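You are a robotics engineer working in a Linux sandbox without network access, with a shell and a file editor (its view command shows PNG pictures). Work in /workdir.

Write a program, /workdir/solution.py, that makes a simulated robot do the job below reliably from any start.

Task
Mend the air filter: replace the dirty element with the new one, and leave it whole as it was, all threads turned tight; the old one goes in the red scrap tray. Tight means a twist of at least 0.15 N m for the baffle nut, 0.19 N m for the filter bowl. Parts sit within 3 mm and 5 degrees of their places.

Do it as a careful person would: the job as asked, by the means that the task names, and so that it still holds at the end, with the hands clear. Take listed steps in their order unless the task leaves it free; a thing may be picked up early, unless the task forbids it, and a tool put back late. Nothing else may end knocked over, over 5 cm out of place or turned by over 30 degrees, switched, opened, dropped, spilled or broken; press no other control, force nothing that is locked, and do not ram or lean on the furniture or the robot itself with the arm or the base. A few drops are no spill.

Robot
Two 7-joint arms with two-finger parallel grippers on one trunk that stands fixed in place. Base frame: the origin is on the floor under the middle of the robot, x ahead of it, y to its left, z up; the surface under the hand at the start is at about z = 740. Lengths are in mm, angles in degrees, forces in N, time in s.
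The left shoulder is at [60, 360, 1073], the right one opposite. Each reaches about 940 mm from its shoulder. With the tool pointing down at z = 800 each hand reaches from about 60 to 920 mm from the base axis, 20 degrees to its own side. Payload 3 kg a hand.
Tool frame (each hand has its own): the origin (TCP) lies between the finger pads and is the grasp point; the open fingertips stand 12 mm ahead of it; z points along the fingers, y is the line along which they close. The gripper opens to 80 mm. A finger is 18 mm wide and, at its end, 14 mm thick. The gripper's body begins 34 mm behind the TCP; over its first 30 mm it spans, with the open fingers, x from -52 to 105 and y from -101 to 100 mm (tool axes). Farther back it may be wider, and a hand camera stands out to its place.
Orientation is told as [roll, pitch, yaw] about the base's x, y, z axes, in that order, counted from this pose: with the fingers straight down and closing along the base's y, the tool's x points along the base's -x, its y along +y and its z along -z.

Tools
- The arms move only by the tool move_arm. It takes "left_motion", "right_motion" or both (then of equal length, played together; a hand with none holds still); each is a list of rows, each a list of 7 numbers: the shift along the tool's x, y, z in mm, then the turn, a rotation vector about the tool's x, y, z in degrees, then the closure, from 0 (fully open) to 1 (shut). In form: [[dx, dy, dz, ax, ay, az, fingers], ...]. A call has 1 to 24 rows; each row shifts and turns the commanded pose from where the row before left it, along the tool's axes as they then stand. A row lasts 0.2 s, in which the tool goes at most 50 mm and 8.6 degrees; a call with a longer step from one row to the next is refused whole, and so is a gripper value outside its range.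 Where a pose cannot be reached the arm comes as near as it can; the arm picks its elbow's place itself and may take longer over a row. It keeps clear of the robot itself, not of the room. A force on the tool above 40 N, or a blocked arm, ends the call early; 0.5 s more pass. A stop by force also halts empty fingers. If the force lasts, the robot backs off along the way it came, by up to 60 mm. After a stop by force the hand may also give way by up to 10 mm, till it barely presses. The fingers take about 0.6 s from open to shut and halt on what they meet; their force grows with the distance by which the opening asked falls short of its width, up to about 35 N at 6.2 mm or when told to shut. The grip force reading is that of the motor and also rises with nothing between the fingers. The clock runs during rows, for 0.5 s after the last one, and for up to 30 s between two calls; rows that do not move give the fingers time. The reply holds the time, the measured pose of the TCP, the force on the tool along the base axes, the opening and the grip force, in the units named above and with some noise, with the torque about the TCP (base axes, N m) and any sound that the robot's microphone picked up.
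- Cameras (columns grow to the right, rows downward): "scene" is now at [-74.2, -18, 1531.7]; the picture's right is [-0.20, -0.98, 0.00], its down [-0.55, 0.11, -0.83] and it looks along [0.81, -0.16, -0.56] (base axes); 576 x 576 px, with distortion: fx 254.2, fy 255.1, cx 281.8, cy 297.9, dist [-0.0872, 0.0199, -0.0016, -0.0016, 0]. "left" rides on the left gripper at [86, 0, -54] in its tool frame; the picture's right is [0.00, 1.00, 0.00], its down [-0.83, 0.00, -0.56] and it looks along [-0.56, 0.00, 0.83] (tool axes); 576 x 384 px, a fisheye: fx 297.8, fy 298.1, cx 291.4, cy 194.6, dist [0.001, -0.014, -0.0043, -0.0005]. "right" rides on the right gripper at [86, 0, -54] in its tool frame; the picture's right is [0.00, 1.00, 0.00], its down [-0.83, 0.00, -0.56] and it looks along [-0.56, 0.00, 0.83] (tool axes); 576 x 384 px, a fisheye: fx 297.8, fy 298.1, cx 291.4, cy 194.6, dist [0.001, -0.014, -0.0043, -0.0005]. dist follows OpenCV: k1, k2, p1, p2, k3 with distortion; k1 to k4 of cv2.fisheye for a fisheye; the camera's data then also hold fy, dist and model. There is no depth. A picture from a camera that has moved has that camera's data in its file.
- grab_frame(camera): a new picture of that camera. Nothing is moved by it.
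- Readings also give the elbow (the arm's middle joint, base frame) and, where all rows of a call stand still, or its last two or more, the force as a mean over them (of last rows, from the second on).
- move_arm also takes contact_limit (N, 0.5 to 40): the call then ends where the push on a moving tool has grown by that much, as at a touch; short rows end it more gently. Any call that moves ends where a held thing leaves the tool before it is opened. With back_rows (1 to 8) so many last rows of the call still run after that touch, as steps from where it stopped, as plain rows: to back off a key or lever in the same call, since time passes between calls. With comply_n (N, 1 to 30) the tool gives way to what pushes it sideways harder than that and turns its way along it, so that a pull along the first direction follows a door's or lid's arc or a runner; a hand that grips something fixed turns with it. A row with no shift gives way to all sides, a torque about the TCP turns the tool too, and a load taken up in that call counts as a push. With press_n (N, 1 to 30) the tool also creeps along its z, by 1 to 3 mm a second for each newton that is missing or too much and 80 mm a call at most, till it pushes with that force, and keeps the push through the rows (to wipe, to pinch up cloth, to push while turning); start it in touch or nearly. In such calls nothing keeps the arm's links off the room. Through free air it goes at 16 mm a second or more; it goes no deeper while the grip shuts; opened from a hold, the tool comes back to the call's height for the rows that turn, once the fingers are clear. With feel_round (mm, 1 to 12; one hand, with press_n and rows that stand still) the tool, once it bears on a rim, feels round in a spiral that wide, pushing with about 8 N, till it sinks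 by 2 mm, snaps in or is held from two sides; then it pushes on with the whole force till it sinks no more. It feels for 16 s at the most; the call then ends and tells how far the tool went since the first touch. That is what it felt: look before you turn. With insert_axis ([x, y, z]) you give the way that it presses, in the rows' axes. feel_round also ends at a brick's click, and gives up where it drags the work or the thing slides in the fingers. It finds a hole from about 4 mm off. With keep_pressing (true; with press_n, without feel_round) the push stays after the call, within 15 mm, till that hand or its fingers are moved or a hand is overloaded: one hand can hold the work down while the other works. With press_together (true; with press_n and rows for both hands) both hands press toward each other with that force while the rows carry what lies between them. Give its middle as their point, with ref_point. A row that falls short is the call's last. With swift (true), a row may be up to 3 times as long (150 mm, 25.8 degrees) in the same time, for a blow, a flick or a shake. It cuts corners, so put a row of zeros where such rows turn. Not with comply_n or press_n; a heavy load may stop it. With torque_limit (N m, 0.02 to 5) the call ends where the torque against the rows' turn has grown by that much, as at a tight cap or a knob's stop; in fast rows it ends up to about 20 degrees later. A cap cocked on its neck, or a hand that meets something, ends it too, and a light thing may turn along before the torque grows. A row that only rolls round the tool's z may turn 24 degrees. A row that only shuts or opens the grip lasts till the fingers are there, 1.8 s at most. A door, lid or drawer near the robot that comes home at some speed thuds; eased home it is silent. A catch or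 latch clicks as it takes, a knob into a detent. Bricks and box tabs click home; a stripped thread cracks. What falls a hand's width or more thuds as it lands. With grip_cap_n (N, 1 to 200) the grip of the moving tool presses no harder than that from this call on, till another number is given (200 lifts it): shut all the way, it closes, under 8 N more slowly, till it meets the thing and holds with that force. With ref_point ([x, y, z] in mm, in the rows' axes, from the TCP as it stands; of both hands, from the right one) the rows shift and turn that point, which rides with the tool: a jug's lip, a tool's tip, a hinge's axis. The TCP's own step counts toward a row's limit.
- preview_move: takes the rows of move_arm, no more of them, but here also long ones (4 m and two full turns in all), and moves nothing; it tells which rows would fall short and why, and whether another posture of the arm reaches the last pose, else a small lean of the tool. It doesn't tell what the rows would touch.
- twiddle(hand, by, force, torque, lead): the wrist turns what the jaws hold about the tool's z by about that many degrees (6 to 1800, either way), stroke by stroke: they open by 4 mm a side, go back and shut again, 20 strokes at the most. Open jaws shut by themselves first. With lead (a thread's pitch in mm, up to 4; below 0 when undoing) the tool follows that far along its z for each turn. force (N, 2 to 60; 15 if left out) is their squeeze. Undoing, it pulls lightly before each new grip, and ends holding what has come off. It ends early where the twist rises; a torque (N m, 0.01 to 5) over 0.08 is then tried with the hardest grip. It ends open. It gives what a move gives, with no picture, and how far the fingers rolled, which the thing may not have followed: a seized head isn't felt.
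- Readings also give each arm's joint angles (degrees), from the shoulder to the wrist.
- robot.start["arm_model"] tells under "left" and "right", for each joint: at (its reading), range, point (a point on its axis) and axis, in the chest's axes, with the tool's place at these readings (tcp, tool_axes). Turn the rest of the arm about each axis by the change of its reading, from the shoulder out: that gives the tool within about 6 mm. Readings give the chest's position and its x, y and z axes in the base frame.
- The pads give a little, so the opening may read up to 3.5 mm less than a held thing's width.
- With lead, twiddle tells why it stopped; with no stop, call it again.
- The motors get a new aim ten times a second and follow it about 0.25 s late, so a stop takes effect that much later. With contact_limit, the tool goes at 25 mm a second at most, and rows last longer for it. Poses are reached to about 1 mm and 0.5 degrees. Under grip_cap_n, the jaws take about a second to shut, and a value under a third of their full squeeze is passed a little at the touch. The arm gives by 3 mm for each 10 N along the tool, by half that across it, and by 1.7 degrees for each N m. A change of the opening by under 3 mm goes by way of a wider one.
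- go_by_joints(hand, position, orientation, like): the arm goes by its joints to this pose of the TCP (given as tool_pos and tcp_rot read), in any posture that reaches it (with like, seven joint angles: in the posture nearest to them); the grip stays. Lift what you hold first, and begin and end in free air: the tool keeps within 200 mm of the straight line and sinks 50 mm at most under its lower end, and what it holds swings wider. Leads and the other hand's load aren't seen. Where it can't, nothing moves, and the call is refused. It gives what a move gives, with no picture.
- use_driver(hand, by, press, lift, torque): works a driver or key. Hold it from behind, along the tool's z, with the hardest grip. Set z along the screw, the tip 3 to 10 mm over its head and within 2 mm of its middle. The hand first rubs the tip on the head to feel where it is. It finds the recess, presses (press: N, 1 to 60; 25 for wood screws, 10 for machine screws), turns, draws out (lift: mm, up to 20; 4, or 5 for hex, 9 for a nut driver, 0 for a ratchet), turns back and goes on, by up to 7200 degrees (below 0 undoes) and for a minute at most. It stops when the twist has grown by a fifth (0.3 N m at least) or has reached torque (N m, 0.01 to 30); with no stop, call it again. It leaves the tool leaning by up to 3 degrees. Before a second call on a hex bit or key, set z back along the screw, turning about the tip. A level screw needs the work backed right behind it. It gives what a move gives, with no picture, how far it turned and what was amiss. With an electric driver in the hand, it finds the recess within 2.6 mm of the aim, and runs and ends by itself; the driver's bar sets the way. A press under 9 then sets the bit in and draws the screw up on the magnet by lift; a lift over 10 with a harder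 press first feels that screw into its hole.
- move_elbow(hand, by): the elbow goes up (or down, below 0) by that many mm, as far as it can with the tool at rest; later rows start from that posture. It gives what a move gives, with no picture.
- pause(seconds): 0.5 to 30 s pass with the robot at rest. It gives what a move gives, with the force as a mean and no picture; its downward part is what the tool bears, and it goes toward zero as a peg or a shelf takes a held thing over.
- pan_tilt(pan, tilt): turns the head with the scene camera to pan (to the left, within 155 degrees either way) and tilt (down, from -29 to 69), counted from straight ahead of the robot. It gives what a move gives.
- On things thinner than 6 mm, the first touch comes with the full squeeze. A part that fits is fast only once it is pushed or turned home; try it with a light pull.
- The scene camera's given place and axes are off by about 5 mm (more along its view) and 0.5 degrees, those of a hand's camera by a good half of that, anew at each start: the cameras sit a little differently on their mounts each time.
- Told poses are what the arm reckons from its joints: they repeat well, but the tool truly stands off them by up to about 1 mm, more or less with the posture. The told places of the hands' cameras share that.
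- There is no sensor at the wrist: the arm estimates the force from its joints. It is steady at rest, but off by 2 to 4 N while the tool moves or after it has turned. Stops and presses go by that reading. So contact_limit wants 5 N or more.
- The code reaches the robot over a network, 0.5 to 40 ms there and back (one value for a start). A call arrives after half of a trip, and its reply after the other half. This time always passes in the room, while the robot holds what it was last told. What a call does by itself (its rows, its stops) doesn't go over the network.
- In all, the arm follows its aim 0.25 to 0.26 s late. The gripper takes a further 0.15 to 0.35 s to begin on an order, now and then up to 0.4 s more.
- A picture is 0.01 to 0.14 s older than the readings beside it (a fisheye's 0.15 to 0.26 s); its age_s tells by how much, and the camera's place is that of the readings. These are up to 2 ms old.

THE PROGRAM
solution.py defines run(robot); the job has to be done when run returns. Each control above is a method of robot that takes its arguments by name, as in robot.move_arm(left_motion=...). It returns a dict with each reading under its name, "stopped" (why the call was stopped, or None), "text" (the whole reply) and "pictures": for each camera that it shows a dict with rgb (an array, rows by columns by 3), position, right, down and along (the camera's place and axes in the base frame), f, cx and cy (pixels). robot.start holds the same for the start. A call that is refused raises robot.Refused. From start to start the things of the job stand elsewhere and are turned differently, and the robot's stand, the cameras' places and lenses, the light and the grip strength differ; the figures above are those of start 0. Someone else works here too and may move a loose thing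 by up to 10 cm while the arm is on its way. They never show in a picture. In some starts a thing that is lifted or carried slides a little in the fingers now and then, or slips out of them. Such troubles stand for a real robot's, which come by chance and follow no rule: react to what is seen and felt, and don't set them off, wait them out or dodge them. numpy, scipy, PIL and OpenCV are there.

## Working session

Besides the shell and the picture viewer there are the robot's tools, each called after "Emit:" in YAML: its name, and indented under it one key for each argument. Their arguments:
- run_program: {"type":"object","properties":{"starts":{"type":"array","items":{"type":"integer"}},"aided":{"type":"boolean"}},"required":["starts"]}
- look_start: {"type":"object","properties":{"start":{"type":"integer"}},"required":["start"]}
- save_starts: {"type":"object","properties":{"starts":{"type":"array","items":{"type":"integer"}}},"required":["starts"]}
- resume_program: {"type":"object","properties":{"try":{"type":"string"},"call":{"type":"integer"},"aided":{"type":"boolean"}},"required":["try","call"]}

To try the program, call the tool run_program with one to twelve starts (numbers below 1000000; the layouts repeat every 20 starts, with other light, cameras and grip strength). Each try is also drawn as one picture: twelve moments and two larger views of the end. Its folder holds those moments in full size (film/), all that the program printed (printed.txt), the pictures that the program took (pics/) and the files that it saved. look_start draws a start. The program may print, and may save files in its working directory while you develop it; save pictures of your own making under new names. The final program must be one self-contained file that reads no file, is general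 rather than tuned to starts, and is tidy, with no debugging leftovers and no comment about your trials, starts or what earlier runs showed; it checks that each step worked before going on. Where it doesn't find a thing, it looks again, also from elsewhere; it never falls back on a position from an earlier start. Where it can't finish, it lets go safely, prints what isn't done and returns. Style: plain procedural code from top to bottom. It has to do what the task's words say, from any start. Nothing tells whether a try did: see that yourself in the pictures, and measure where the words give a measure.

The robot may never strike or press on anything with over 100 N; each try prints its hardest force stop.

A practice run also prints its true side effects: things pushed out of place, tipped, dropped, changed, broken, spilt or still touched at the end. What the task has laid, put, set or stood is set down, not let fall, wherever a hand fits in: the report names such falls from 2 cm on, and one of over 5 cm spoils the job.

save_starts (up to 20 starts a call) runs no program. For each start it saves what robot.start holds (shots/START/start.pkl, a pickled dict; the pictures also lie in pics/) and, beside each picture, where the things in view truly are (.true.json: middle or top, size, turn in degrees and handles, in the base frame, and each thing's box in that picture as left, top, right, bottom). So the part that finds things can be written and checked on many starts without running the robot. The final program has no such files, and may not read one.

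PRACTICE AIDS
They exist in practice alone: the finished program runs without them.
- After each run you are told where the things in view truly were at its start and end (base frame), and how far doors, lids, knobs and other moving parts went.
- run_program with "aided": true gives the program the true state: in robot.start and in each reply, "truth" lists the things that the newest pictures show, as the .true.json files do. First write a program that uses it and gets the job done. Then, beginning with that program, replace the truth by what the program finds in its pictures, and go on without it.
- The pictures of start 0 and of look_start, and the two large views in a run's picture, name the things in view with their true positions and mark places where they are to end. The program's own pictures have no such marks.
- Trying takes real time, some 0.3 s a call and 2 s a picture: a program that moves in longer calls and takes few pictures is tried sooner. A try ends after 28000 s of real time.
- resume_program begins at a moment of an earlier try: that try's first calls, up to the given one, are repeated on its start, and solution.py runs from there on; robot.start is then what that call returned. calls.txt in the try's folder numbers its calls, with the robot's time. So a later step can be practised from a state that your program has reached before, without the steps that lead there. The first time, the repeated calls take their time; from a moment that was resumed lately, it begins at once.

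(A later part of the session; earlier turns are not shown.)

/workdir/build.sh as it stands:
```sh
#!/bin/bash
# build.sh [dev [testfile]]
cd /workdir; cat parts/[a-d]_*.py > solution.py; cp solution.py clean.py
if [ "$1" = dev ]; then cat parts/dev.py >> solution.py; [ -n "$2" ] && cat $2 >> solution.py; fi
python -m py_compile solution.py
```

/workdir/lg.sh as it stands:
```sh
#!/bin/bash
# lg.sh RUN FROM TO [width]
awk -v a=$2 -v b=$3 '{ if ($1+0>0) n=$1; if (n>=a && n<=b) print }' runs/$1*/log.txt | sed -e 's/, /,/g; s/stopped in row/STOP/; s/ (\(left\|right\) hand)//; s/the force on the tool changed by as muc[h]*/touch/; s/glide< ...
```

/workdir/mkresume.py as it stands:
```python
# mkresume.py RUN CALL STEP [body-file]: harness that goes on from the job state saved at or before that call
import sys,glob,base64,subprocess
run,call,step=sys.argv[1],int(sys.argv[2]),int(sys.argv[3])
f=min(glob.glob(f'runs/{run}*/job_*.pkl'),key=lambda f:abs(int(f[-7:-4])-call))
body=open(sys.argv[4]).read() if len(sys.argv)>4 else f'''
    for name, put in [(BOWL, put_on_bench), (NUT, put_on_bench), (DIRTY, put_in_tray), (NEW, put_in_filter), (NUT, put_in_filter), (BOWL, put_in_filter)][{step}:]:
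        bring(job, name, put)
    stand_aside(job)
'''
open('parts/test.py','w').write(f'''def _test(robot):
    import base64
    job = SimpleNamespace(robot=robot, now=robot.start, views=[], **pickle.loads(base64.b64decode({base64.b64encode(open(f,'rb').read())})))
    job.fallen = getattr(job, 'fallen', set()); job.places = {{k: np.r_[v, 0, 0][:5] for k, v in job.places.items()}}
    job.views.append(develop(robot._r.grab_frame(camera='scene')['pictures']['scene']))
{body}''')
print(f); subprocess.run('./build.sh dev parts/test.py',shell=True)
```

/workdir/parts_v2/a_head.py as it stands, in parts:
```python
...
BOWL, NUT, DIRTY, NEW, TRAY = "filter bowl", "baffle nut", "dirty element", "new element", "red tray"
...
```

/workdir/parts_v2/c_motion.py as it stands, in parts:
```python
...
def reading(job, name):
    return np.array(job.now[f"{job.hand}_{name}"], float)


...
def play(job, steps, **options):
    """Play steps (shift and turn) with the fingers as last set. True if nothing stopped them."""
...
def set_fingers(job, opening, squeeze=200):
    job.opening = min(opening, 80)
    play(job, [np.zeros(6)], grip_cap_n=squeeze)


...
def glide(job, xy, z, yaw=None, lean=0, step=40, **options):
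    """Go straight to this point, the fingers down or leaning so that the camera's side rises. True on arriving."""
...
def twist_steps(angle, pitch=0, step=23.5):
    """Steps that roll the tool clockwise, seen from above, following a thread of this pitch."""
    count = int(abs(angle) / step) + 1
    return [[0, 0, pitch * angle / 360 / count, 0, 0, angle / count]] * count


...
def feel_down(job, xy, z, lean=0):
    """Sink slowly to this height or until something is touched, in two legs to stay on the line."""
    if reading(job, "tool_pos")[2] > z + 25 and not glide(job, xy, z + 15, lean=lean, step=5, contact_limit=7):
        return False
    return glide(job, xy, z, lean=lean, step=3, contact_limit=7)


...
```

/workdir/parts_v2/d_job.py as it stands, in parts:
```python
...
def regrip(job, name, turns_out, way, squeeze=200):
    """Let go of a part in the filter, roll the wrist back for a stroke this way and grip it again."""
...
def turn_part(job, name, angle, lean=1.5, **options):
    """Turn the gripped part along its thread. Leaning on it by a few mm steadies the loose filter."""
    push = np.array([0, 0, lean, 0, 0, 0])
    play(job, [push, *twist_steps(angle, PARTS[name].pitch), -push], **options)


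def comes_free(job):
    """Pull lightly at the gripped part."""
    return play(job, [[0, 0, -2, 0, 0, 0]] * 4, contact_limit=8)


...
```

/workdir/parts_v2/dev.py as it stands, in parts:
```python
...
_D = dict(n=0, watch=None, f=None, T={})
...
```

```bash
cd /workdir && ./lg.sh 032_start20 163 169 170;  ./lg.sh 032_start20 207 218 170; ./lg.sh 032_start20 232 258 170; echo; ./lg.sh 032_start39 48 66 190; ./lg.sh 032_start39 122 136 190
```

```text
163 pic look<hover<pif [652.  -40.7   0.3] [491.   58.4 740.    0.   38.6]
164 242.6 r roll_to<start_thread<screw_on [652.3,-41.0,889.7] [-0.1,0.1,160.2] F [0.9,0.7,1.4] Tz 0.01 w 25.2 j7 -110.7 ('baf',652,-40,879,-136,1) (653,-40,-90) 
165 243.9 r feel_down<seek_seat [652.1,-40.5,873.3] [-0.1,0.1,160.8] F [-0.6,0.5,-0.2] Tz 0.02 w 25.2 j7 -110.7 ('baf',651,-40,863,-136,1) (653,-40,-90) 
166 245.3 r feel_down<seek_seat [653.2,-40.4,867.0] [-0.1,0.2,160.8] F [3.4,0.4,0.1] Tz -0.08 w 25.2 j7 -110.5 ('baf',653,-40,857,-135,0) (653,-40,-90) ['STOP 4: touch']
167 247.6 r turn_part<start_thread<screw_on [651.4,-40.4,866.7] [-0.2,-0.2,11.1] F [7.6,1.9,-3.5] Tz 0.09 w 25.3 j7 25.6 ('baf',652,-40,857,75,0) (652,-40,-90) 
168 249.0 r comes_free<start_thread<screw_on [650.0,-39.9,866.7] [-0.1,-0.3,11.0] F [6.5,2.9,-3.0] Tz -0.16 w 25.2 j7 25.7 ('baf',651,-39,857,75,0) (651,-39,-89) ['STOP 4
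169 250.5 r fing<regrip<screw_on [650.0,-39.9,866.7] [-0.1,-0.2,11.0] F [-0.4,1.1,0.1] Tz -0.01 w 42.1 j7 25.7 ('baf',651,-39,857,75,0) (651,-39,-89) 
207 324.1 r fing<regrip<screw_on [651.4,-39.7,860.9] [0.0,0.0,-142.9] F [-1.6,3.1,1.1] Tz -0.19 w 25.6 j7 -164.0 ('baf',651,-39,852,130,0) (651,-39,-89) 
208 327.2 r turn_part<screw_on<pif [651.1,-39.8,859.8] [-0.2,0.3,-32.8] F [-5.4,1.6,0.2] Tz -0.15 w 25.6 j7 63.7 ('baf',651,-39,851,-119,0) (651,-39,-89) 
209 328.5 r fing<regrip<tighten [651.1,-39.9,859.8] [-0.2,0.3,-32.8] F [0.1,0.0,-1.0] Tz -0.19 w 41.5 j7 63.7 ('baf',651,-39,851,-119,0) (651,-39,-89) 
210 331.2 r roll_to<regrip<tighten [652.6,-41.1,860.3] [-0.1,-0.1,-143.2] F [0.1,1.1,1.1] Tz -0.34 w 41.5 j7 -164.1 ('baf',651,-39,851,-119,0) (651,-39,-89) 
211 331.9 r regrip<tighten [652.0,-40.1,861.4] [-0.1,-0.2,-143.7] F [-0.3,1.3,0.8] Tz -0.12 w 41.5 j7 -163.6 ('baf',651,-39,851,-119,0) (651,-39,-89) 
212 333.5 r fing<regrip<tighten [651.6,-39.7,861.2] [0.1,0.0,-143.7] F [-0.6,3.8,1.7] Tz -0.18 w 25.3 j7 -163.3 ('baf',651,-39,851,-119,0) (651,-39,-89) 
213 334.2 r nudge<tighten<screw_on [651.6,-39.7,861.2] [0.1,0.0,-150.6] F [3.4,4.4,1.6] Tz -0.01 w 25.3 j7 -157.0 ('baf',651,-39,851,-126,0) (651,-39,-89) 
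214 335.6 r fing<nudge<tighten [651.3,-40.8,861.0] [0.1,0.0,-150.6] F [0.4,1.0,1.6] Tz -0.32 w 38.2 j7 -157.0 ('baf',651,-39,851,-126,0) (651,-39,-89) 
216 337.5 r fing<let_go<pif [651.3,-40.8,861.0] [0.1,0.0,-150.6] F [0.1,1.3,1.5] Tz -0.31 w 52.4 j7 -157.0 ('baf',651,-39,851,-126,0) (651,-39,-89) 
217 338.6 r let_go<pif [651.0,-40.5,915.0] [0.1,0.1,-150.6] F [0.8,1.1,1.8] Tz -0.16 w 52.4 j7 -158.9 ('baf',651,-39,851,-126,0) (651,-39,-89) 
218 340.9 r roll_to<travel<gob [651.4,-40.6,914.6] [0.1,0.1,-0.7] F [-0.3,0.1,0.0] Tz -0.18 w 78.3 j7 35.0 ('fil',513,-100,786,94,0) (651,-39,-89) 
232 pic look<hover<pif [651.7 -40.5   0.3] [ 511.8 -101.2  740.     0.   104.1]
233 359.6 r roll_to<start_thread<screw_on [651.9,-40.3,949.0] [0.2,-0.1,158.4] F [1.1,2.4,-0.3] Tz 0.04 w 47.4 j7 -114.0 ('fil',651,-40,932,-107,0) (651,-39,-89) 
234 363.5 r feel_down<seek_seat [650.1,-39.3,867.2] [0.1,0.4,159.0] F [0.1,-0.8,0.1] Tz -0.01 w 47.4 j7 -111.4 ('fil',650,-39,850,-106,0) (651,-39,-89) 
235 365.0 r feel_down<seek_seat [651.3,-39.6,859.7] [0.3,0.2,159.0] F [0.4,0.0,-0.3] Tz 0.02 w 47.4 j7 -111.5 ('fil',651,-39,843,-106,0) (651,-39,-89) ['STOP 5: touch']
236 367.3 r turn_part<start_thread<screw_on [650.5,-39.7,858.9] [0.2,-0.1,8.7] F [2.1,3.7,-2.3] Tz 0.04 w 47.4 j7 24.5 ('fil',651,-39,842,104,0) (651,-39,-89) 
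237 368.6 r comes_free<start_thread<screw_on [649.5,-40.7,858.7] [0.1,-0.1,8.5] F [-0.3,2.4,0.0] Tz -0.27 w 47.4 j7 24.7 ('fil',650,-40,842,103,0) (650,-40,-88) ['STOP 4:
238 369.7 r fing<regrip<screw_on [650.3,-41.6,858.9] [0.1,-0.1,9.0] F [-0.4,0.4,0.0] Tz -0.12 w 64.3 j7 24.1 ('fil',650,-40,842,104,0) (650,-40,-88) 
239 372.0 r roll_to<regrip<screw_on [649.8,-41.3,859.0] [0.1,0.1,-141.3] F [-1.0,2.2,2.5] Tz -0.19 w 64.3 j7 -167.1 ('fil',650,-40,842,104,0) (650,-40,-88) 
240 372.7 r regrip<screw_on [650.9,-40.8,859.6] [0.0,0.1,-141.8] F [-0.3,1.3,1.8] Tz -0.06 w 64.3 j7 -166.7 ('fil',650,-40,842,104,0) (650,-40,-88) 
241 375.0 r fing<regrip<screw_on [650.6,-40.1,859.7] [0.0,0.0,-141.8] F [-2.9,0.7,2.2] Tz -0.13 w 47.5 j7 -166.7 ('fil',650,-40,842,104,0) (650,-40,-88) 
242 378.3 r turn_part<screw_on<pif [649.9,-40.1,857.5] [-0.2,0.3,-59.7] F [-8.0,-0.4,0.9] Tz -0.12 w 47.5 j7 86.1 ('fil',650,-40,840,-173,0) (650,-40,-88) 
243 379.8 r fing<regrip<screw_on [649.8,-40.2,857.5] [-0.2,0.2,-59.8] F [-1.9,-0.1,0.2] Tz -0.14 w 64.5 j7 86.2 ('fil',650,-40,840,-173,0) (650,-40,-88) 
244 382.7 r roll_to<regrip<screw_on [650.9,-40.5,858.1] [-0.1,0.2,-147.5] F [-0.8,2.2,0.9] Tz -0.09 w 64.5 j7 -161.7 ('fil',650,-40,840,-173,0) (650,-40,-88) 
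245 383.4 r regrip<screw_on [651.2,-40.5,857.4] [-0.2,-0.4,-148.0] F [-0.6,1.8,2.0] Tz -0.21 w 64.5 j7 -161.6 ('fil',650,-40,840,-173,0) (650,-40,-88) 
246 385.5 r fing<regrip<screw_on [651.0,-39.8,857.4] [-0.2,-0.5,-148.0] F [0.1,0.0,2.1] Tz -0.14 w 47.7 j7 -161.5 ('fil',650,-40,840,-173,0) (650,-40,-88) 
247 388.8 r turn_part<screw_on<pif [649.7,-40.2,855.2] [-0.2,0.2,-66.1] F [-4.7,-0.1,0.0] Tz -0.17 w 47.5 j7 91.5 ('fil',650,-40,839,-89,0) (650,-40,-88) 
248 389.9 r fing<regrip<tighten [650.9,-40.3,856.5] [-0.1,0.2,-65.6] F [-1.1,0.0,-0.1] Tz 0.03 w 64.5 j7 91.1 ('fil',650,-40,839,-89,0) (650,-40,-88) 
249 392.8 r roll_to<regrip<tighten [650.6,-40.3,856.5] [-0.2,-0.1,-149.0] F [-0.6,1.8,1.9] Tz -0.04 w 64.5 j7 -160.1 ('fil',650,-40,839,-89,0) (650,-40,-88) 
250 393.5 r regrip<tighten [651.4,-40.1,855.7] [0.1,-0.4,-149.5] F [0.2,2.6,2.2] Tz -0.15 w 64.5 j7 -159.5 ('fil',650,-40,839,-89,0) (650,-40,-88) 
251 395.1 r fing<regrip<tighten [651.2,-39.7,856.1] [0.1,-0.4,-149.5] F [-0.3,1.5,2.4] Tz 0.1 w 47.5 j7 -159.5 ('fil',650,-40,839,-89,0) (650,-40,-88) 
252 395.8 r nudge<tighten<screw_on [651.2,-39.8,856.1] [0.1,-0.4,-152.9] F [0.0,1.0,2.7] Tz 0.11 w 47.5 j7 -156.4 ('fil',650,-40,839,-92,0) (650,-40,-88) 
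253 397.2 r fing<nudge<tighten [651.2,-39.8,856.1] [0.1,-0.4,-153.4] F [0.6,1.2,2.4] Tz 0.08 w 59.5 j7 -156.0 ('fil',650,-40,839,-92,0) (650,-40,-88) 
255 399.8 r fing<tighten<screw_on [651.2,-39.8,856.1] [0.1,-0.4,-153.4] F [0.5,1.2,2.1] Tz 0.13 w 47.5 j7 -156.0 ('fil',650,-40,839,-92,0) (650,-40,-88) 
256 400.6 r nudge<tighten<screw_on [651.2,-39.8,856.0] [0.1,-0.4,-156.5] F [0.0,2.0,2.8] Tz 0.16 w 47.5 j7 -153.1 ('fil',650,-40,839,-96,0) (650,-40,-88) 
257 401.9 r fing<nudge<tighten [651.3,-39.8,856.1] [0.1,-0.4,-157.0] F [-0.4,1.8,3.0] Tz -0.11 w 59.5 j7 -152.7 ('fil',650,-40,839,-96,0) (650,-40,-88) 

48 61.6 r turn_part<unscrew<gif [702.8,-89.8,859.9] [0.0,0.0,98.3] F [0.5,9.8,-0.4] Tz -0.14 w 47.0 j7 -62.9 ('fil',703,-90,842,-160,0) (703,-90,-90) 
49 63.5 r turn_part<draw_off<gif [702.8,-90.2,860.3] [0.2,0.2,-161.5] F [0.3,8.1,-4.4] Tz -0.33 w 47.0 j7 -154.6 ('fil',703,-90,843,-60,0) (703,-90,-90) 
50 64.8 r comes_free<draw_off<gif [702.7,-90.3,867.7] [0.2,0.2,-161.5] F [-1.4,1.1,0.4] Tz 0.04 w 47.0 j7 -154.7 ('fil',703,-90,850,-60,0) (703,-90,-90) 
51 67.0 r lift [702.8,-89.9,948.6] [-0.1,-0.1,-161.5] F [-0.6,0.5,-0.9] Tz -0.01 w 0.0 j7 -157.3 ('fil',703,-90,843,-64,0) (703,-90,-90) ['STOP 6: the held thing left the tool; the comma']
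52 68.3 r fing<let_go [702.8,-89.9,948.6] [-0.1,-0.1,-161.5] F [-0.8,0.4,-0.8] Tz -0.13 w 73.7 j7 -157.3 ('fil',703,-90,843,-64,0) (703,-90,-90) 
53 69.3 r let_go [703.1,-89.5,915.4] [-0.1,-0.1,-161.5] F [-1.0,-1.0,1.5] Tz 0.03 w 73.7 j7 -156.4 ('fil',703,-90,843,-64,0) (703,-90,-90) 
54 71.7 r roll_to<travel<hover [703.0,-90.1,914.9] [-0.1,0.2,-0.3] F [-0.6,-4.3,1.6] Tz 0.27 w 77.7 j7 27.2 ('fil',703,-90,843,-64,0) (703,-90,-90) 
55 72.4 r travel<hover [702.5,-90.2,915.3] [0.0,0.1,-0.1] F [-0.5,-4.5,1.2] Tz 0.35 w 77.7 j7 27.0 ('fil',703,-90,843,-64,0) (703,-90,-90) 
57 pic look<hover<close_on<gif [703.1 -89.7   0.2] [703.1 -89.7 792.    0.    0. ]
58 74.8 r roll_to<close_on<gif [702.9,-89.6,915.8] [0.3,0.0,-67.9] F [-0.9,-6.7,3.9] Tz 0.34 w 77.7 j7 90.8 ('fil',703,-90,843,-64,0) (703,-90,-90) 
59 75.5 r close_on<gif [703.2,-89.8,910.9] [-0.1,0.2,-67.7] F [-1.6,-6.4,3.9] Tz 0.4 w 77.7 j7 90.4 ('fil',703,-90,843,-64,0) (703,-90,-90) 
60 77.6 r feel_down<close_on [701.6,-90.2,874.5] [-0.1,0.2,-67.7] F [1.5,-2.4,0.1] Tz -0.2 w 77.7 j7 90.3 ('fil',703,-90,843,-64,0) (703,-90,-90) 
61 79.1 r feel_down<close_on [702.6,-90.2,860.3] [-0.1,-0.2,-67.7] F [-0.3,1.6,0.5] Tz 0.0 w 77.7 j7 90.7 ('fil',703,-90,843,-64,0) (703,-90,-90) 
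62 80.7 r fing<close_on<gif [702.9,-90.1,860.4] [-0.1,-0.2,-67.8] F [-1.0,1.3,0.1] Tz 0.18 w 47.3 j7 90.7 ('fil',703,-90,843,-64,0) (703,-90,-90) 
63 82.8 r turn_part<draw_off<gif [702.7,-89.7,861.4] [-0.3,0.0,32.4] F [-1.6,4.3,-2.9] Tz -0.08 w 47.3 j7 -0.7 ('fil',705,-88,845,6,0) (705,-89,-23) 
64 84.1 r comes_free<draw_off<gif [702.6,-89.4,869.3] [-0.2,0.0,32.2] F [1.3,0.6,-1.1] Tz -0.33 w 47.3 j7 -0.7 ('fil',705,-88,853,6,0) (705,-89,-23) 
65 85.8 r lift [702.2,-89.7,948.4] [-0.2,0.0,32.2] F [1.5,0.5,0.1] Tz 0.17 w 47.3 j7 -2.1 ('fil',705,-88,932,6,0) (705,-89,-23) 
66 88.0 r travel<set_down [562.8,-150.3,948.5] [0.0,-0.2,0.4] F [0.6,-0.3,0.7] Tz 0.01 w 47.3 j7 25.0 ('fil',566,-150,932,-26,0) (705,-89,-23) 
122 180.8 r fing<regrip<unscrew [705.6,-88.4,865.8] [0.3,0.1,-134.0] F [1.6,4.4,-3.5] Tz -0.39 w 42.3 j7 -178.7 ('baf',705,-89,856,95,0) (705,-89,-23) 
123 183.8 r roll_to<regrip<unscrew [705.2,-88.4,866.7] [0.0,0.1,-48.7] F [1.8,-1.5,0.5] Tz -0.2 w 42.3 j7 73.5 ('baf',705,-89,856,95,0) (705,-89,-23) 
124 184.6 r regrip<unscrew [703.9,-88.1,865.5] [-0.1,0.1,-48.4] F [1.2,-2.3,-1.3] Tz -0.09 w 42.3 j7 73.3 ('baf',705,-89,856,95,0) (705,-89,-23) 
125 185.7 r fing<regrip<unscrew [704.4,-88.1,865.5] [0.0,0.1,-48.3] F [3.8,-1.0,-0.2] Tz -0.1 w 25.2 j7 73.2 ('baf',705,-89,856,95,0) (705,-89,-23) 
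126 188.2 r turn_part<unscrew<gif [705.6,-89.7,866.0] [-0.2,0.1,125.8] F [7.2,3.2,-3.8] Tz -0.41 w 25.2 j7 -85.8 ('baf',705,-89,857,-90,0) (705,-89,-23) 
127 190.1 r turn_part<draw_off<gif [703.8,-89.6,867.8] [-0.1,-0.1,-134.4] F [0.2,3.4,0.4] Tz -0.38 w 25.2 j7 -178.7 ('baf',705,-89,857,-8,0) (705,-89,-23) 
128 191.4 r comes_free<draw_off<gif [704.0,-89.4,867.8] [0.0,-0.1,-134.6] F [1.1,-2.0,-0.8] Tz 0.04 w 25.2 j7 -178.5 ('baf',705,-89,857,-8,0) (705,-89,-23) ['STOP 4: touch']
129 192.6 r fing<regrip<draw_off [703.9,-88.7,868.0] [0.0,-0.1,-134.6] F [0.8,-0.3,-2.2] Tz 0.17 w 42.3 j7 -178.4 ('baf',705,-89,857,-8,0) (705,-89,-23) 
130 195.5 r roll_to<regrip<draw_off [704.4,-88.6,867.6] [0.0,0.0,-48.2] F [0.5,-6.0,0.8] Tz 0.31 w 42.3 j7 73.1 ('baf',705,-89,857,-8,0) (705,-89,-23) 
131 196.2 r regrip<draw_off [704.0,-88.7,866.2] [-0.1,-0.1,-47.7] F [1.3,-7.0,1.8] Tz 0.34 w 42.3 j7 72.7 ('baf',705,-89,857,-8,0) (705,-89,-23) 
132 197.8 r fing<regrip<draw_off [704.1,-88.4,866.2] [-0.1,-0.1,-47.6] F [1.2,-6.4,1.2] Tz 0.35 w 25.2 j7 72.7 ('baf',705,-89,857,-8,0) (705,-89,-23) 
133 200.3 r turn_part<draw_off<gif [703.7,-88.5,866.0] [0.1,0.1,131.9] F [-2.2,-1.0,-0.8] Tz 0.0 w 25.2 j7 -91.5 ('baf',704,-89,858,5,0) (704,-89,-12) 
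134 202.3 r turn_part<draw_off<gif [704.7,-88.3,867.4] [0.0,0.1,-127.9] F [0.4,-1.3,1.2] Tz 0.08 w 25.2 j7 -185.1 ('baf',705,-88,859,106,0) (704,-89,-12) 
135 203.6 r comes_free<draw_off<gif [704.2,-88.3,875.6] [0.0,0.2,-127.9] F [0.0,1.5,-2.8] Tz -0.09 w 25.2 j7 -185.2 ('baf',704,-88,867,106,0) (704,-89,-12) 
136 204.3 r lift [704.2,-88.1,887.9] [0.2,-0.4,-127.9] F [0.4,1.6,-2.5] Tz 0.14 w 25.2 j7 -185.5 ('baf',704,-88,879,106,0) (704,-89,-12) 
```

```bash
cd /workdir && cat > body.txt <<'E'
    name = BOWL
    def show(tag):
        t, h = _D['T'][name], _D['T']['filter head']
        print(tag, 'z', t['centre'][2], 'rel', round((t['yaw'] - h['yaw'] + 180) % 360 - 180), 'head', h['yaw'], h['centre'][2], 'tcp', reading(job, 'tool_pos')[2], 'Fz', reading(job, 'wrist_force')[2], 'Tz', reading(job, 'wrist_torque')[2], bool(job.now['stopped']))
    def seat():
        glide(job, job.plate, 872); feel_down(job, job.plate, 850); show('seat')
    job.opening = 0
    comes_free(job); show('pull')
    seat(); play(job, [np.zeros(6)] * 5); comes_free(job); show('pull')
    seat(); set_fingers(job, 64); play(job, [np.zeros(6)] * 10); set_fingers(job, 0); show('regrip'); comes_free(job); show('pull')
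    seat(); turn_part(job, name, 10); show('cw10'); comes_free(job); show('pull')
    for i in range(3):
        turn_part(job, name, -6); show('ccw6 push')
    comes_free(job); show('pull')
    for i in range(3):
        turn_part(job, name, -6, lean=-3); show('ccw6 pull')
    comes_free(job); show('pull')
E
python mkresume.py 032_start39 62 2 body.txt
```

```text
runs/032_start39/job_061.pkl
```

Emit:
resume_program:
  try: "032_start39"
  call: 62
  aided: true

```text
start 39: the program ran to its end; ended at 110 s after 24 calls; force stops 0; side effects: af bowl is still touched; picture: runs/033_start39/film.png
truly, at the start (base frame, mm): new element middle [587.0, 154.0, 758.0], turned 152.0 degrees; baffle nut middle [703.0, -90.0, 851.0], turned -90.0 degrees; filter bowl middle [703.0, -90.0, 839.0], turned -90.0 degrees; dirty element middle [703.0, -90.0, 825.0], turned -90.0 degrees; red scrap tray top [672.0, -368.0, 745.0], turned -79.0 degrees; white spares tray middle [707.0, 182.0, 747.0], turned -93.0 degrees; red scrap tray middle [672.0, -368.0, 752.0], turned -79.0 degrees; orange t-shirt middle [702.0, 441.0, 780.0], its own corners (two of the hem, then the upper outer ends) [[746.0, 382.0, 745.0], [698.0, 418.0, 745.0], [709.0, 540.0, 745.0], [785.0, 402.0, 745.0]], the middle of its top edge [695.0, 466.0, 801.0], 17% lying open; shirt basket middle [700.0, 445.0, 765.0], turned -90.0 degrees; filter head middle [703.0, -90.0, 795.0], turned -90.0 degrees; blue t-shirt middle [702.0, -619.0, 780.0], its own corners (two of the hem, then the upper outer ends) [[746.0, -678.0, 745.0], [698.0, -642.0, 745.0], [709.0, -520.0, 745.0], [785.0, -658.0, 745.0]], the middle of its top edge [695.0, -594.0, 801.0], 17% lying open; shirt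 basket middle [700.0, -615.0, 765.0], turned -90.0 degrees; leaflet middle [922.0, -39.0, 873.0], turned -101.0 degrees
truly, at the end (base frame, mm): new element middle [587.0, 154.0, 758.0], turned 152.0 degrees; baffle nut middle [701.0, -90.0, 851.0], turned -90.0 degrees; filter bowl middle [703.0, -89.0, 871.0], turned -37.0 degrees; dirty element middle [701.0, -90.0, 825.0], turned -90.0 degrees; red scrap tray top [672.0, -368.0, 745.0], turned -79.0 degrees; filter head middle [701.0, -90.0, 795.0], turned -90.0 degrees; leaflet middle [922.0, -39.0, 873.0], turned -101.0 degrees; white spares tray middle [707.0, 182.0, 747.0], turned -93.0 degrees; red scrap tray middle [672.0, -368.0, 752.0], turned -79.0 degrees; orange t-shirt middle [702.0, 441.0, 780.0], its own corners (two of the hem, then the upper outer ends) [[746.0, 382.0, 745.0], [698.0, 418.0, 745.0], [709.0, 540.0, 745.0], [785.0, 402.0, 745.0]], the middle of its top edge [695.0, 466.0, 801.0], 17% lying open; shirt basket middle [700.0, 445.0, 765.0], turned -90.0 degrees
pull z 843.0 rel 26 head -90.0 795.0 tcp 860.5 Fz 0.3 Tz 0.05 True
seat z 843.0 rel 26 head -90.0 795.0 tcp 860.4 Fz 1.4 Tz -0.17 True
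pull z 843.0 rel 26 head -90.0 795.0 tcp 860.4 Fz 1.0 Tz 0.13 True
seat z 847.0 rel 26 head -90.0 795.0 tcp 865.2 Fz 1.2 Tz 0.15 True
regrip z 843.0 rel 27 head -90.0 795.0 tcp 865.0 Fz 0.4 Tz 0.1 False
pull z 843.0 rel 27 head -90.0 795.0 tcp 865.0 Fz 2.4 Tz 0.04 True
seat z 848.0 rel 27 head -90.0 795.0 tcp 869.9 Fz 2.6 Tz -0.24 True
cw10 z 848.0 rel 17 head -90.0 795.0 tcp 869.9 Fz 1.0 Tz -0.19 False
pull z 855.0 rel 17 head -90.0 795.0 tcp 877.5 Fz -2.1 Tz 0.1 False
ccw6 push z 856.0 rel 23 head -90.0 795.0 tcp 877.9 Fz -0.6 Tz 0.02 False
ccw6 push z 855.0 rel 29 head -90.0 795.0 tcp 877.2 Fz -0.5 Tz 0.13 False
ccw6 push z 855.0 rel 35 head -90.0 795.0 tcp 877.7 Fz 0.6 Tz 0.3 False
pull z 863.0 rel 35 head -90.0 795.0 tcp 885.5 Fz -3.1 Tz 0.12 False
ccw6 pull z 863.0 rel 41 head -90.0 795.0 tcp 885.4 Fz -1.9 Tz -0.33 False
ccw6 pull z 863.0 rel 47 head -90.0 795.0 tcp 885.6 Fz -1.4 Tz -0.36 False
ccw6 pull z 864.0 rel 53 head -90.0 795.0 tcp 885.9 Fz -2.0 Tz -0.29 False
pull z 871.0 rel 53 head -90.0 795.0 tcp 893.3 Fz -1.2 Tz 0.13 False
```

```bash
cd /workdir && cat > body.txt <<'E'
    name = BOWL
    def show(tag):
        t, h = _D['T'][name], _D['T']['filter head']
        print(tag, 'z', int(t['centre'][2]), 'rel', round((t['yaw'] - h['yaw'] + 180) % 360 - 180), 'head', int(h['yaw']), int(h['centre'][2]), 'tcp', reading(job, 'tool_pos')[2], 'Fz', reading(job, 'wrist_force')[2], 'Tz', reading(job, 'wrist_torque')[2], int(bool(job.now['stopped'])))
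        return t['centre'][2] - h['centre'][2] > 49
    def seat():
        set_fingers(job, 64); play(job, [np.zeros(6)] * 8); glide(job, job.plate, 860.3, 0, step=5); set_fingers(job, 0); show('--seat')
    job.opening = 0
    for turn, n in ((0, 5), (-1, 5), (-3, 5), (2, 5)):
        seat()
        for i in range(n):
            play(job, [[0, 0, -1, 0, 0, turn]] + [np.zeros(6)] * 3)
            if show(f'pull {turn}'): break
    for lean in (-1.5, -3):
        seat(); turn_part(job, name, 40); show('in 40')
        play(job, [[0, 0, lean, 0, 0, 0]]); show('pull')
        for i in range(4):
            play(job, twist_steps(-12, 2))
            if show('out 12'): break
E
python mkresume.py 032_start39 62 2 body.txt
```

```text
runs/032_start39/job_061.pkl
```

Emit:
resume_program:
  try: "032_start39"
  call: 62
  aided: true

```text
start 39: the program ran to its end; ended at 139 s after 46 calls; force stops 0; side effects: af bowl is still touched; picture: runs/034_start39/film.png
truly, at the start (base frame, mm): new element middle [587.0, 154.0, 758.0], turned 152.0 degrees; baffle nut middle [703.0, -90.0, 851.0], turned -90.0 degrees; filter bowl middle [703.0, -90.0, 839.0], turned -90.0 degrees; dirty element middle [703.0, -90.0, 825.0], turned -90.0 degrees; red scrap tray top [672.0, -368.0, 745.0], turned -79.0 degrees; white spares tray middle [707.0, 182.0, 747.0], turned -93.0 degrees; red scrap tray middle [672.0, -368.0, 752.0], turned -79.0 degrees; orange t-shirt middle [702.0, 441.0, 780.0], its own corners (two of the hem, then the upper outer ends) [[746.0, 382.0, 745.0], [698.0, 418.0, 745.0], [709.0, 540.0, 745.0], [785.0, 402.0, 745.0]], the middle of its top edge [695.0, 466.0, 801.0], 17% lying open; shirt basket middle [700.0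, 445.0, 765.0], turned -90.0 degrees; filter head middle [703.0, -90.0, 795.0], turned -90.0 degrees; blue t-shirt middle [702.0, -619.0, 780.0], its own corners (two of the hem, then the upper outer ends) [[746.0, -678.0, 745.0], [698.0, -642.0, 745.0], [709.0, -520.0, 745.0], [785.0, -658.0, 745.0]], the middle of its top edge [695.0, -594.0, 801.0], 17% lying open; shirt basket middle [700.0, -615.0, 765.0], turned -90.0 degrees; leaflet middle [922.0, -39.0, 873.0], turned -101.0 degrees
truly, at the end (base frame, mm): new element middle [587.0, 154.0, 758.0], turned 152.0 degrees; baffle nut middle [703.0, -90.0, 851.0], turned -90.0 degrees; filter bowl middle [703.0, -90.0, 846.0], turned -53.0 degrees; dirty element middle [703.0, -90.0, 825.0], turned -90.0 degrees; red scrap tray top [672.0, -368.0, 745.0], turned -79.0 degrees; filter head middle [703.0, -90.0, 795.0], turned -90.0 degrees; leaflet middle [922.0, -39.0, 873.0], turned -101.0 degrees; white spares tray middle [707.0, 182.0, 747.0], turned -93.0 degrees; red scrap tray middle [672.0, -368.0, 752.0], turned -79.0 degrees; orange t-shirt middle [702.0, 441.0, 780.0], its own corners (two of the hem, then the upper outer ends) [[746.0, 382.0, 745.0], [698.0, 418.0, 745.0], [709.0, 540.0, 745.0], [785.0, 402.0, 745.0]], the middle of its top edge [695.0, 466.0, 801.0], 17% lying open; shirt basket middle [700.0, 445.0, 765.0], turned -90.0 degrees
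--seat z 843 rel 26 head -90 795 tcp 860.8 Fz 2.0 Tz -0.01 0
pull 0 z 843 rel 26 head -90 795 tcp 860.8 Fz -0.3 Tz -0.06 0
pull 0 z 843 rel 26 head -90 795 tcp 860.8 Fz -3.1 Tz 0.01 0
pull 0 z 845 rel 26 head -90 795 tcp 863.2 Fz -1.9 Tz 0.07 0
--seat z 843 rel 26 head -90 795 tcp 859.7 Fz 0.2 Tz -0.11 0
pull -1 z 844 rel 27 head -90 795 tcp 861.5 Fz 0.1 Tz -0.08 0
pull -1 z 845 rel 28 head -90 795 tcp 862.3 Fz -1.8 Tz -0.15 0
--seat z 843 rel 28 head -90 795 tcp 860.3 Fz -0.6 Tz 0.02 0
pull -3 z 844 rel 31 head -90 795 tcp 861.3 Fz -0.5 Tz -0.1 0
pull -3 z 844 rel 33 head -90 795 tcp 862.0 Fz -0.6 Tz -0.14 0
pull -3 z 845 rel 37 head -90 795 tcp 862.6 Fz -1.6 Tz -0.16 0
--seat z 843 rel 36 head -90 795 tcp 860.0 Fz -1.0 Tz 0.07 0
pull 2 z 844 rel 34 head -90 795 tcp 860.7 Fz -1.6 Tz 0.1 0
pull 2 z 845 rel 33 head -90 795 tcp 861.9 Fz -1.3 Tz 0.03 0
--seat z 843 rel 33 head -90 795 tcp 860.1 Fz -1.8 Tz -0.02 0
in 40 z 843 rel -7 head -90 795 tcp 859.9 Fz -0.8 Tz 0.04 0
pull z 843 rel -7 head -90 795 tcp 859.9 Fz -2.7 Tz 0.01 0
out 12 z 843 rel 4 head -90 795 tcp 860.0 Fz -5.1 Tz 0.1 0
out 12 z 843 rel 17 head -90 795 tcp 860.1 Fz -6.0 Tz -0.03 0
out 12 z 844 rel 28 head -90 795 tcp 862.0 Fz -2.9 Tz -0.06 0
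out 12 z 845 rel 41 head -90 795 tcp 862.1 Fz -1.8 Tz -0.07 0
--seat z 843 rel 41 head -90 795 tcp 860.4 Fz -0.6 Tz -0.03 0
in 40 z 843 rel 1 head -90 795 tcp 860.3 Fz -0.6 Tz 0.01 0
pull z 843 rel 1 head -90 795 tcp 860.3 Fz -7.6 Tz 0.07 0
out 12 z 843 rel 13 head -90 795 tcp 860.3 Fz -8.6 Tz -0.09 0
out 12 z 844 rel 25 head -90 795 tcp 862.2 Fz 0.2 Tz 0.13 0
out 12 z 846 rel 37 head -90 795 tcp 863.9 Fz -2.3 Tz 0.21 0
```

```bash
cd /workdir && cat > body.txt <<'E'
    name = NUT
    def state():
        t, h = _D['T'][name], _D['T']['filter head']
        return f"[{int(t['centre'][2])} r{round((t['yaw'] - h['yaw'] + 180) % 360 - 180)} h{int(h['yaw'])},{int(h['centre'][2])-795} {reading(job, 'tool_pos')[2]} F{reading(job, 'wrist_force')[2]}]"
    job.opening = 0
    out = [state()]
    for i in range(7):
        play(job, [[0, 0, -1, 0, 0, 0]] + [np.zeros(6)] * 2); out.append(state())
    play(job, [[0, 0, 1, 0, 0, 0]] * 7)
    print('weigh', *out)
    regrip(job, name, 5.3, -1); turn_part(job, name, -190); regrip(job, name, 5.9, -1)
    for pull in (2.3, 1.0, 1.5, 2.0, 2.3):
        out = [state()]; z = reading(job, 'tool_pos')[2]
        play(job, [[0, 0, -pull, 0, 0, 0]] + [np.zeros(6)] * 3); out.append(state())
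        for i in range(5):
            play(job, twist_steps(-15, 1) + [np.zeros(6)] * 2); out.append(state())
        free = comes_free(job)
        print(pull, *out, free)
        if free: feel_down(job, job.plate, 858)
        turn_part(job, name, 45); regrip(job, name, 5.9, -1)
E
python mkresume.py 032_start39 125 2 body.txt
```

```text
runs/032_start39/job_124.pkl
```

Emit:
resume_program:
  try: "032_start39"
  call: 125
  aided: true

```text
start 39: the program crashed; ended at 185 s after 1 calls; force stops 0; side effects: af baffle is still touched; picture: runs/035_start39/film.png
truly, at the start (base frame, mm): new element middle [587.0, 154.0, 758.0], turned 152.0 degrees; baffle nut middle [703.0, -90.0, 851.0], turned -90.0 degrees; filter bowl middle [703.0, -90.0, 839.0], turned -90.0 degrees; dirty element middle [703.0, -90.0, 825.0], turned -90.0 degrees; red scrap tray top [672.0, -368.0, 745.0], turned -79.0 degrees; white spares tray middle [707.0, 182.0, 747.0], turned -93.0 degrees; red scrap tray middle [672.0, -368.0, 752.0], turned -79.0 degrees; orange t-shirt middle [702.0, 441.0, 780.0], its own corners (two of the hem, then the upper outer ends) [[746.0, 382.0, 745.0], [698.0, 418.0, 745.0], [709.0, 540.0, 745.0], [785.0, 402.0, 745.0]], the middle of its top edge [695.0, 466.0, 801.0], 17% lying open; shirt basket middle [700.0, 445.0, 765.0], turned -90.0 degrees; filter head middle [703.0, -90.0, 795.0], turned -90.0 degrees; blue t-shirt middle [702.0, -619.0, 780.0], its own corners (two of the hem, then the upper outer ends) [[746.0, -678.0, 745.0], [698.0, -642.0, 745.0], [709.0, -520.0, 745.0], [785.0, -658.0, 745.0]], the middle of its top edge [695.0, -594.0, 801.0], 17% lying open; shirt basket middle [700.0, -615.0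, 765.0], turned -90.0 degrees; leaflet middle [922.0, -39.0, 873.0], turned -101.0 degrees
truly, at the end (base frame, mm): new element middle [587.0, 154.0, 758.0], turned 152.0 degrees; baffle nut middle [705.0, -89.0, 856.0], turned 90.0 degrees; filter bowl middle [562.0, -59.0, 765.0], turned 53.0 degrees; dirty element middle [705.0, -90.0, 825.0], turned -23.0 degrees; red scrap tray top [672.0, -368.0, 745.0], turned -79.0 degrees; filter head middle [705.0, -89.0, 795.0], turned -23.0 degrees; leaflet middle [922.0, -39.0, 873.0], turned -101.0 degrees; white spares tray middle [707.0, 182.0, 747.0], turned -93.0 degrees; red scrap tray middle [672.0, -368.0, 752.0], turned -79.0 degrees; orange t-shirt middle [702.0, 441.0, 780.0], its own corners (two of the hem, then the upper outer ends) [[746.0, 382.0, 745.0], [698.0, 418.0, 745.0], [709.0, 540.0, 745.0], [785.0, 402.0, 745.0]], the middle of its top edge [695.0, 466.0, 801.0], 17% lying open; shirt basket middle [700.0, 445.0, 765.0], turned -90.0 degrees
Traceback (most recent call last):
  File "solution.py", line 941, in run
    (globals().get('_test') or _run)(_Spy(robot))
    ~~~~~~~~~~~~~~~~~~~~~~~~~~~~~~~~^^^^^^^^^^^^^
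  File "solution.py", line 952, in _test
    out = [state()]
           ~~~~~^^
  File "solution.py", line 949, in state
    t, h = _D['T'][name], _D['T']['filter head']
           ~~~~~~~^^^^^^
KeyError: 'baffle nut'
```

```bash
cd /workdir && ./lg.sh 032_start39 66 74 190; grep -n "'fil'" runs/032_start39/log.txt | sed -n 32,36p | cut -c1-200; sed -n 120,126p runs/035_start39/calls.txt;  sed -n 120,126p runs/032_start39/calls.txt
```

```text
66 88.0 r travel<set_down [562.8,-150.3,948.5] [0.0,-0.2,0.4] F [0.6,-0.3,0.7] Tz 0.01 w 47.3 j7 25.0 ('fil',566,-150,932,-26,0) (705,-89,-23) 
67 89.1 r set_down<put_on_bench [563.1,-148.7,849.8] [0.0,-0.1,0.0] F [-0.5,-1.5,2.8] Tz 0.01 w 47.3 j7 29.5 ('fil',566,-149,834,-26,0) (705,-89,-23) 
68 91.2 r feel_down<set_down [561.6,-149.8,812.3] [-0.1,0.0,0.0] F [1.4,0.7,-1.2] Tz 0.09 w 47.3 j7 32.0 ('fil',564,-150,796,-26,0) (705,-89,-23) 
69 92.9 r feel_down<set_down [562.7,-150.5,802.5] [-0.1,0.0,0.0] F [-1.0,-0.2,-0.8] Tz -0.08 w 47.3 j7 32.4 ('fil',566,-150,787,-26,0) (705,-89,-23) ['STOP 5: touch']
70 94.0 r fing<let_go<set_down [561.9,-150.1,802.6] [0.0,0.5,0.0] F [-0.1,-0.2,-0.7] Tz -0.02 w 74.5 j7 31.9 ('fil',564,-150,786,-26,0) (705,-89,-23) 
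71 95.5 r let_go<set_down [561.3,-150.4,914.9] [0.2,-0.1,0.0] F [-0.3,0.4,-0.5] Tz -0.16 w 74.5 j7 26.8 ('fil',564,-150,786,-26,0) (705,-89,-23) 
72 96.8 r travel<hover [703.3,-89.1,915.9] [-0.2,0.0,0.0] F [0.1,0.0,-2.2] Tz 0.04 w 56.3 j7 29.2 ('baf',705,-89,851,-23,0) (705,-89,-23) 
74 pic look<hover<close_on<gif [702.6 -89.7   0.1] [700. -86. 843.   0.   0.]
48:58 74.8 r roll_to<close_on<grip_in_filter [702.9, -89.6, 915.8] [0.3, 0.0, -67.9] F [-0.9, -6.7, 3.9] Tz 0.34 w 77.7 j7 90.8 ('fil', 703, -90, 843, -64, 0) (703, -90, -90) 
49:59 75.5 r glide<close_on<grip_in_filter [703.2, -89.8, 910.9] [-0.1, 0.2, -67.7] F [-1.6, -6.4, 3.9] Tz 0.4 w 77.7 j7 90.4 ('fil', 703, -90, 843, -64, 0) (703, -90, -90) 
50:60 77.6 r glide<feel_down<close_on [701.6, -90.2, 874.5] [-0.1, 0.2, -67.7] F [1.5, -2.4, 0.1] Tz -0.2 w 77.7 j7 90.3 ('fil', 703, -90, 843, -64, 0) (703, -90, -90) 
51:61 79.1 r glide<feel_down<close_on [702.6, -90.2, 860.3] [-0.1, -0.2, -67.7] F [-0.3, 1.6, 0.5] Tz 0.0 w 77.7 j7 90.7 ('fil', 703, -90, 843, -64, 0) (703, -90, -90) 
52:62 80.7 r set_fingers<close_on<grip_in_filter [702.9, -90.1, 860.4] [-0.1, -0.2, -67.8] F [-1.0, 1.3, 0.1] Tz 0.18 w 47.3 j7 90.7 ('fil', 703, -90, 843, -64, 0) (703, -90, -90) 
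120 175.8 s move_arm
121 179.1 s move_arm
122 180.2 s move_arm
123 183.1 s move_arm
124 183.8 s move_arm
125 185.3 s move_arm
126 185.3 s grab_frame
120 176.0 s move_arm
121 179.3 s move_arm
122 180.8 s move_arm
123 183.8 s move_arm
124 184.6 s move_arm
125 185.7 s move_arm
126 188.2 s move_arm
```

```bash
cd /workdir && sed -i 's/^    job.opening = 0$/    job.opening = 0; play(job, [np.zeros(6)])/' body.txt && python mkresume.py 032_start39 125 2 body.txt
```

```text
runs/032_start39/job_124.pkl
```

Emit:
resume_program:
  try: "032_start39"
  call: 125
  aided: true

```text
start 39: the program ran to its end; ended at 286 s after 84 calls; force stops 0; side effects: af baffle is still touched; picture: runs/036_start39/film.png
truly, at the start (base frame, mm): new element middle [587.0, 154.0, 758.0], turned 152.0 degrees; baffle nut middle [703.0, -90.0, 851.0], turned -90.0 degrees; filter bowl middle [703.0, -90.0, 839.0], turned -90.0 degrees; dirty element middle [703.0, -90.0, 825.0], turned -90.0 degrees; red scrap tray top [672.0, -368.0, 745.0], turned -79.0 degrees; white spares tray middle [707.0, 182.0, 747.0], turned -93.0 degrees; red scrap tray middle [672.0, -368.0, 752.0], turned -79.0 degrees; orange t-shirt middle [702.0, 441.0, 780.0], its own corners (two of the hem, then the upper outer ends) [[746.0, 382.0, 745.0], [698.0, 418.0, 745.0], [709.0, 540.0, 745.0], [785.0, 402.0, 745.0]], the middle of its top edge [695.0, 466.0, 801.0], 17% lying open; shirt basket middle [700.0, 445.0, 765.0], turned -90.0 degrees; filter head middle [703.0, -90.0, 795.0], turned -90.0 degrees; blue t-shirt middle [702.0, -619.0, 780.0], its own corners (two of the hem, then the upper outer ends) [[746.0, -678.0, 745.0], [698.0, -642.0, 745.0], [709.0,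 -520.0, 745.0], [785.0, -658.0, 745.0]], the middle of its top edge [695.0, -594.0, 801.0], 17% lying open; shirt basket middle [700.0, -615.0, 765.0], turned -90.0 degrees; leaflet middle [922.0, -39.0, 873.0], turned -101.0 degrees
truly, at the end (base frame, mm): new element middle [587.0, 154.0, 758.0], turned 152.0 degrees; baffle nut middle [704.0, -89.0, 857.0], turned 81.0 degrees; filter bowl middle [562.0, -59.0, 765.0], turned 53.0 degrees; dirty element middle [705.0, -89.0, 825.0], turned -23.0 degrees; red scrap tray top [672.0, -368.0, 745.0], turned -79.0 degrees; filter head middle [704.0, -89.0, 795.0], turned -23.0 degrees; leaflet middle [922.0, -39.0, 873.0], turned -101.0 degrees; white spares tray middle [707.0, 182.0, 747.0], turned -93.0 degrees; red scrap tray middle [672.0, -368.0, 752.0], turned -79.0 degrees; orange t-shirt middle [702.0, 441.0, 780.0], its own corners (two of the hem, then the upper outer ends) [[746.0, 382.0, 745.0], [698.0, 418.0, 745.0], [709.0, 540.0, 745.0], [785.0, 402.0, 745.0]], the middle of its top edge [695.0, 466.0, 801.0], 17% lying open; shirt basket middle [700.0, 445.0, 765.0], turned -90.0 degrees
weigh [856 r113 h-23,0 862.4 F-0.9] [856 r113 h-23,0 862.4 F-2.3] [856 r119 h-23,0 864.5 F-3.0] [856 r119 h-23,0 864.5 F-4.0] [856 r119 h-23,0 864.5 F-6.2] [856 r119 h-23,0 864.6 F-9.5] [856 r119 h-23,0 864.6 F-13.2] [856 r119 h-23,0 864.6 F-16.5]
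2.3 [857 r-50 h-23,0 867.5 F0.7] [857 r-50 h-23,0 867.5 F-2.6] [857 r-35 h-23,0 867.6 F-4.0] [857 r-20 h-23,0 867.6 F-4.0] [857 r-5 h-23,0 867.7 F-4.1] [860 r10 h-23,0 870.5 F-2.7] [859 r25 h-23,0 870.0 F-1.4] True
1.0 [857 r-18 h-23,0 866.4 F3.3] [857 r-18 h-23,0 866.4 F2.5] [857 r-3 h-23,0 866.5 F2.2] [857 r12 h-23,0 866.5 F1.0] [858 r27 h-23,0 867.3 F1.6] [858 r42 h-23,0 867.5 F1.0] [858 r57 h-23,0 867.4 F0.5] True
1.5 [857 r13 h-23,0 866.7 F0.9] [857 r13 h-23,0 866.7 F-1.9] [857 r28 h-23,0 866.7 F-2.4] [857 r43 h-23,0 866.8 F-1.7] [859 r58 h-23,0 868.7 F0.2] [859 r73 h-23,0 868.5 F0.2] [858 r88 h-23,0 868.4 F0.1] True
2.0 [857 r44 h-23,0 867.1 F2.6] [857 r44 h-23,0 867.1 F-1.9] [857 r59 h-23,0 867.1 F-2.7] [857 r73 h-23,0 867.2 F-3.8] [859 r89 h-23,0 869.2 F1.5] [859 r104 h-23,0 868.8 F1.3] [859 r119 h-23,0 868.8 F1.4] True
2.3 [857 r74 h-23,0 866.5 F3.0] [857 r74 h-23,0 866.5 F-2.6] [857 r89 h-23,0 866.6 F-2.2] [857 r104 h-23,0 866.6 F-2.2] [859 r119 h-23,0 869.0 F2.5] [859 r134 h-23,0 869.1 F2.8] [859 r148 h-23,0 868.3 F2.5] True
```

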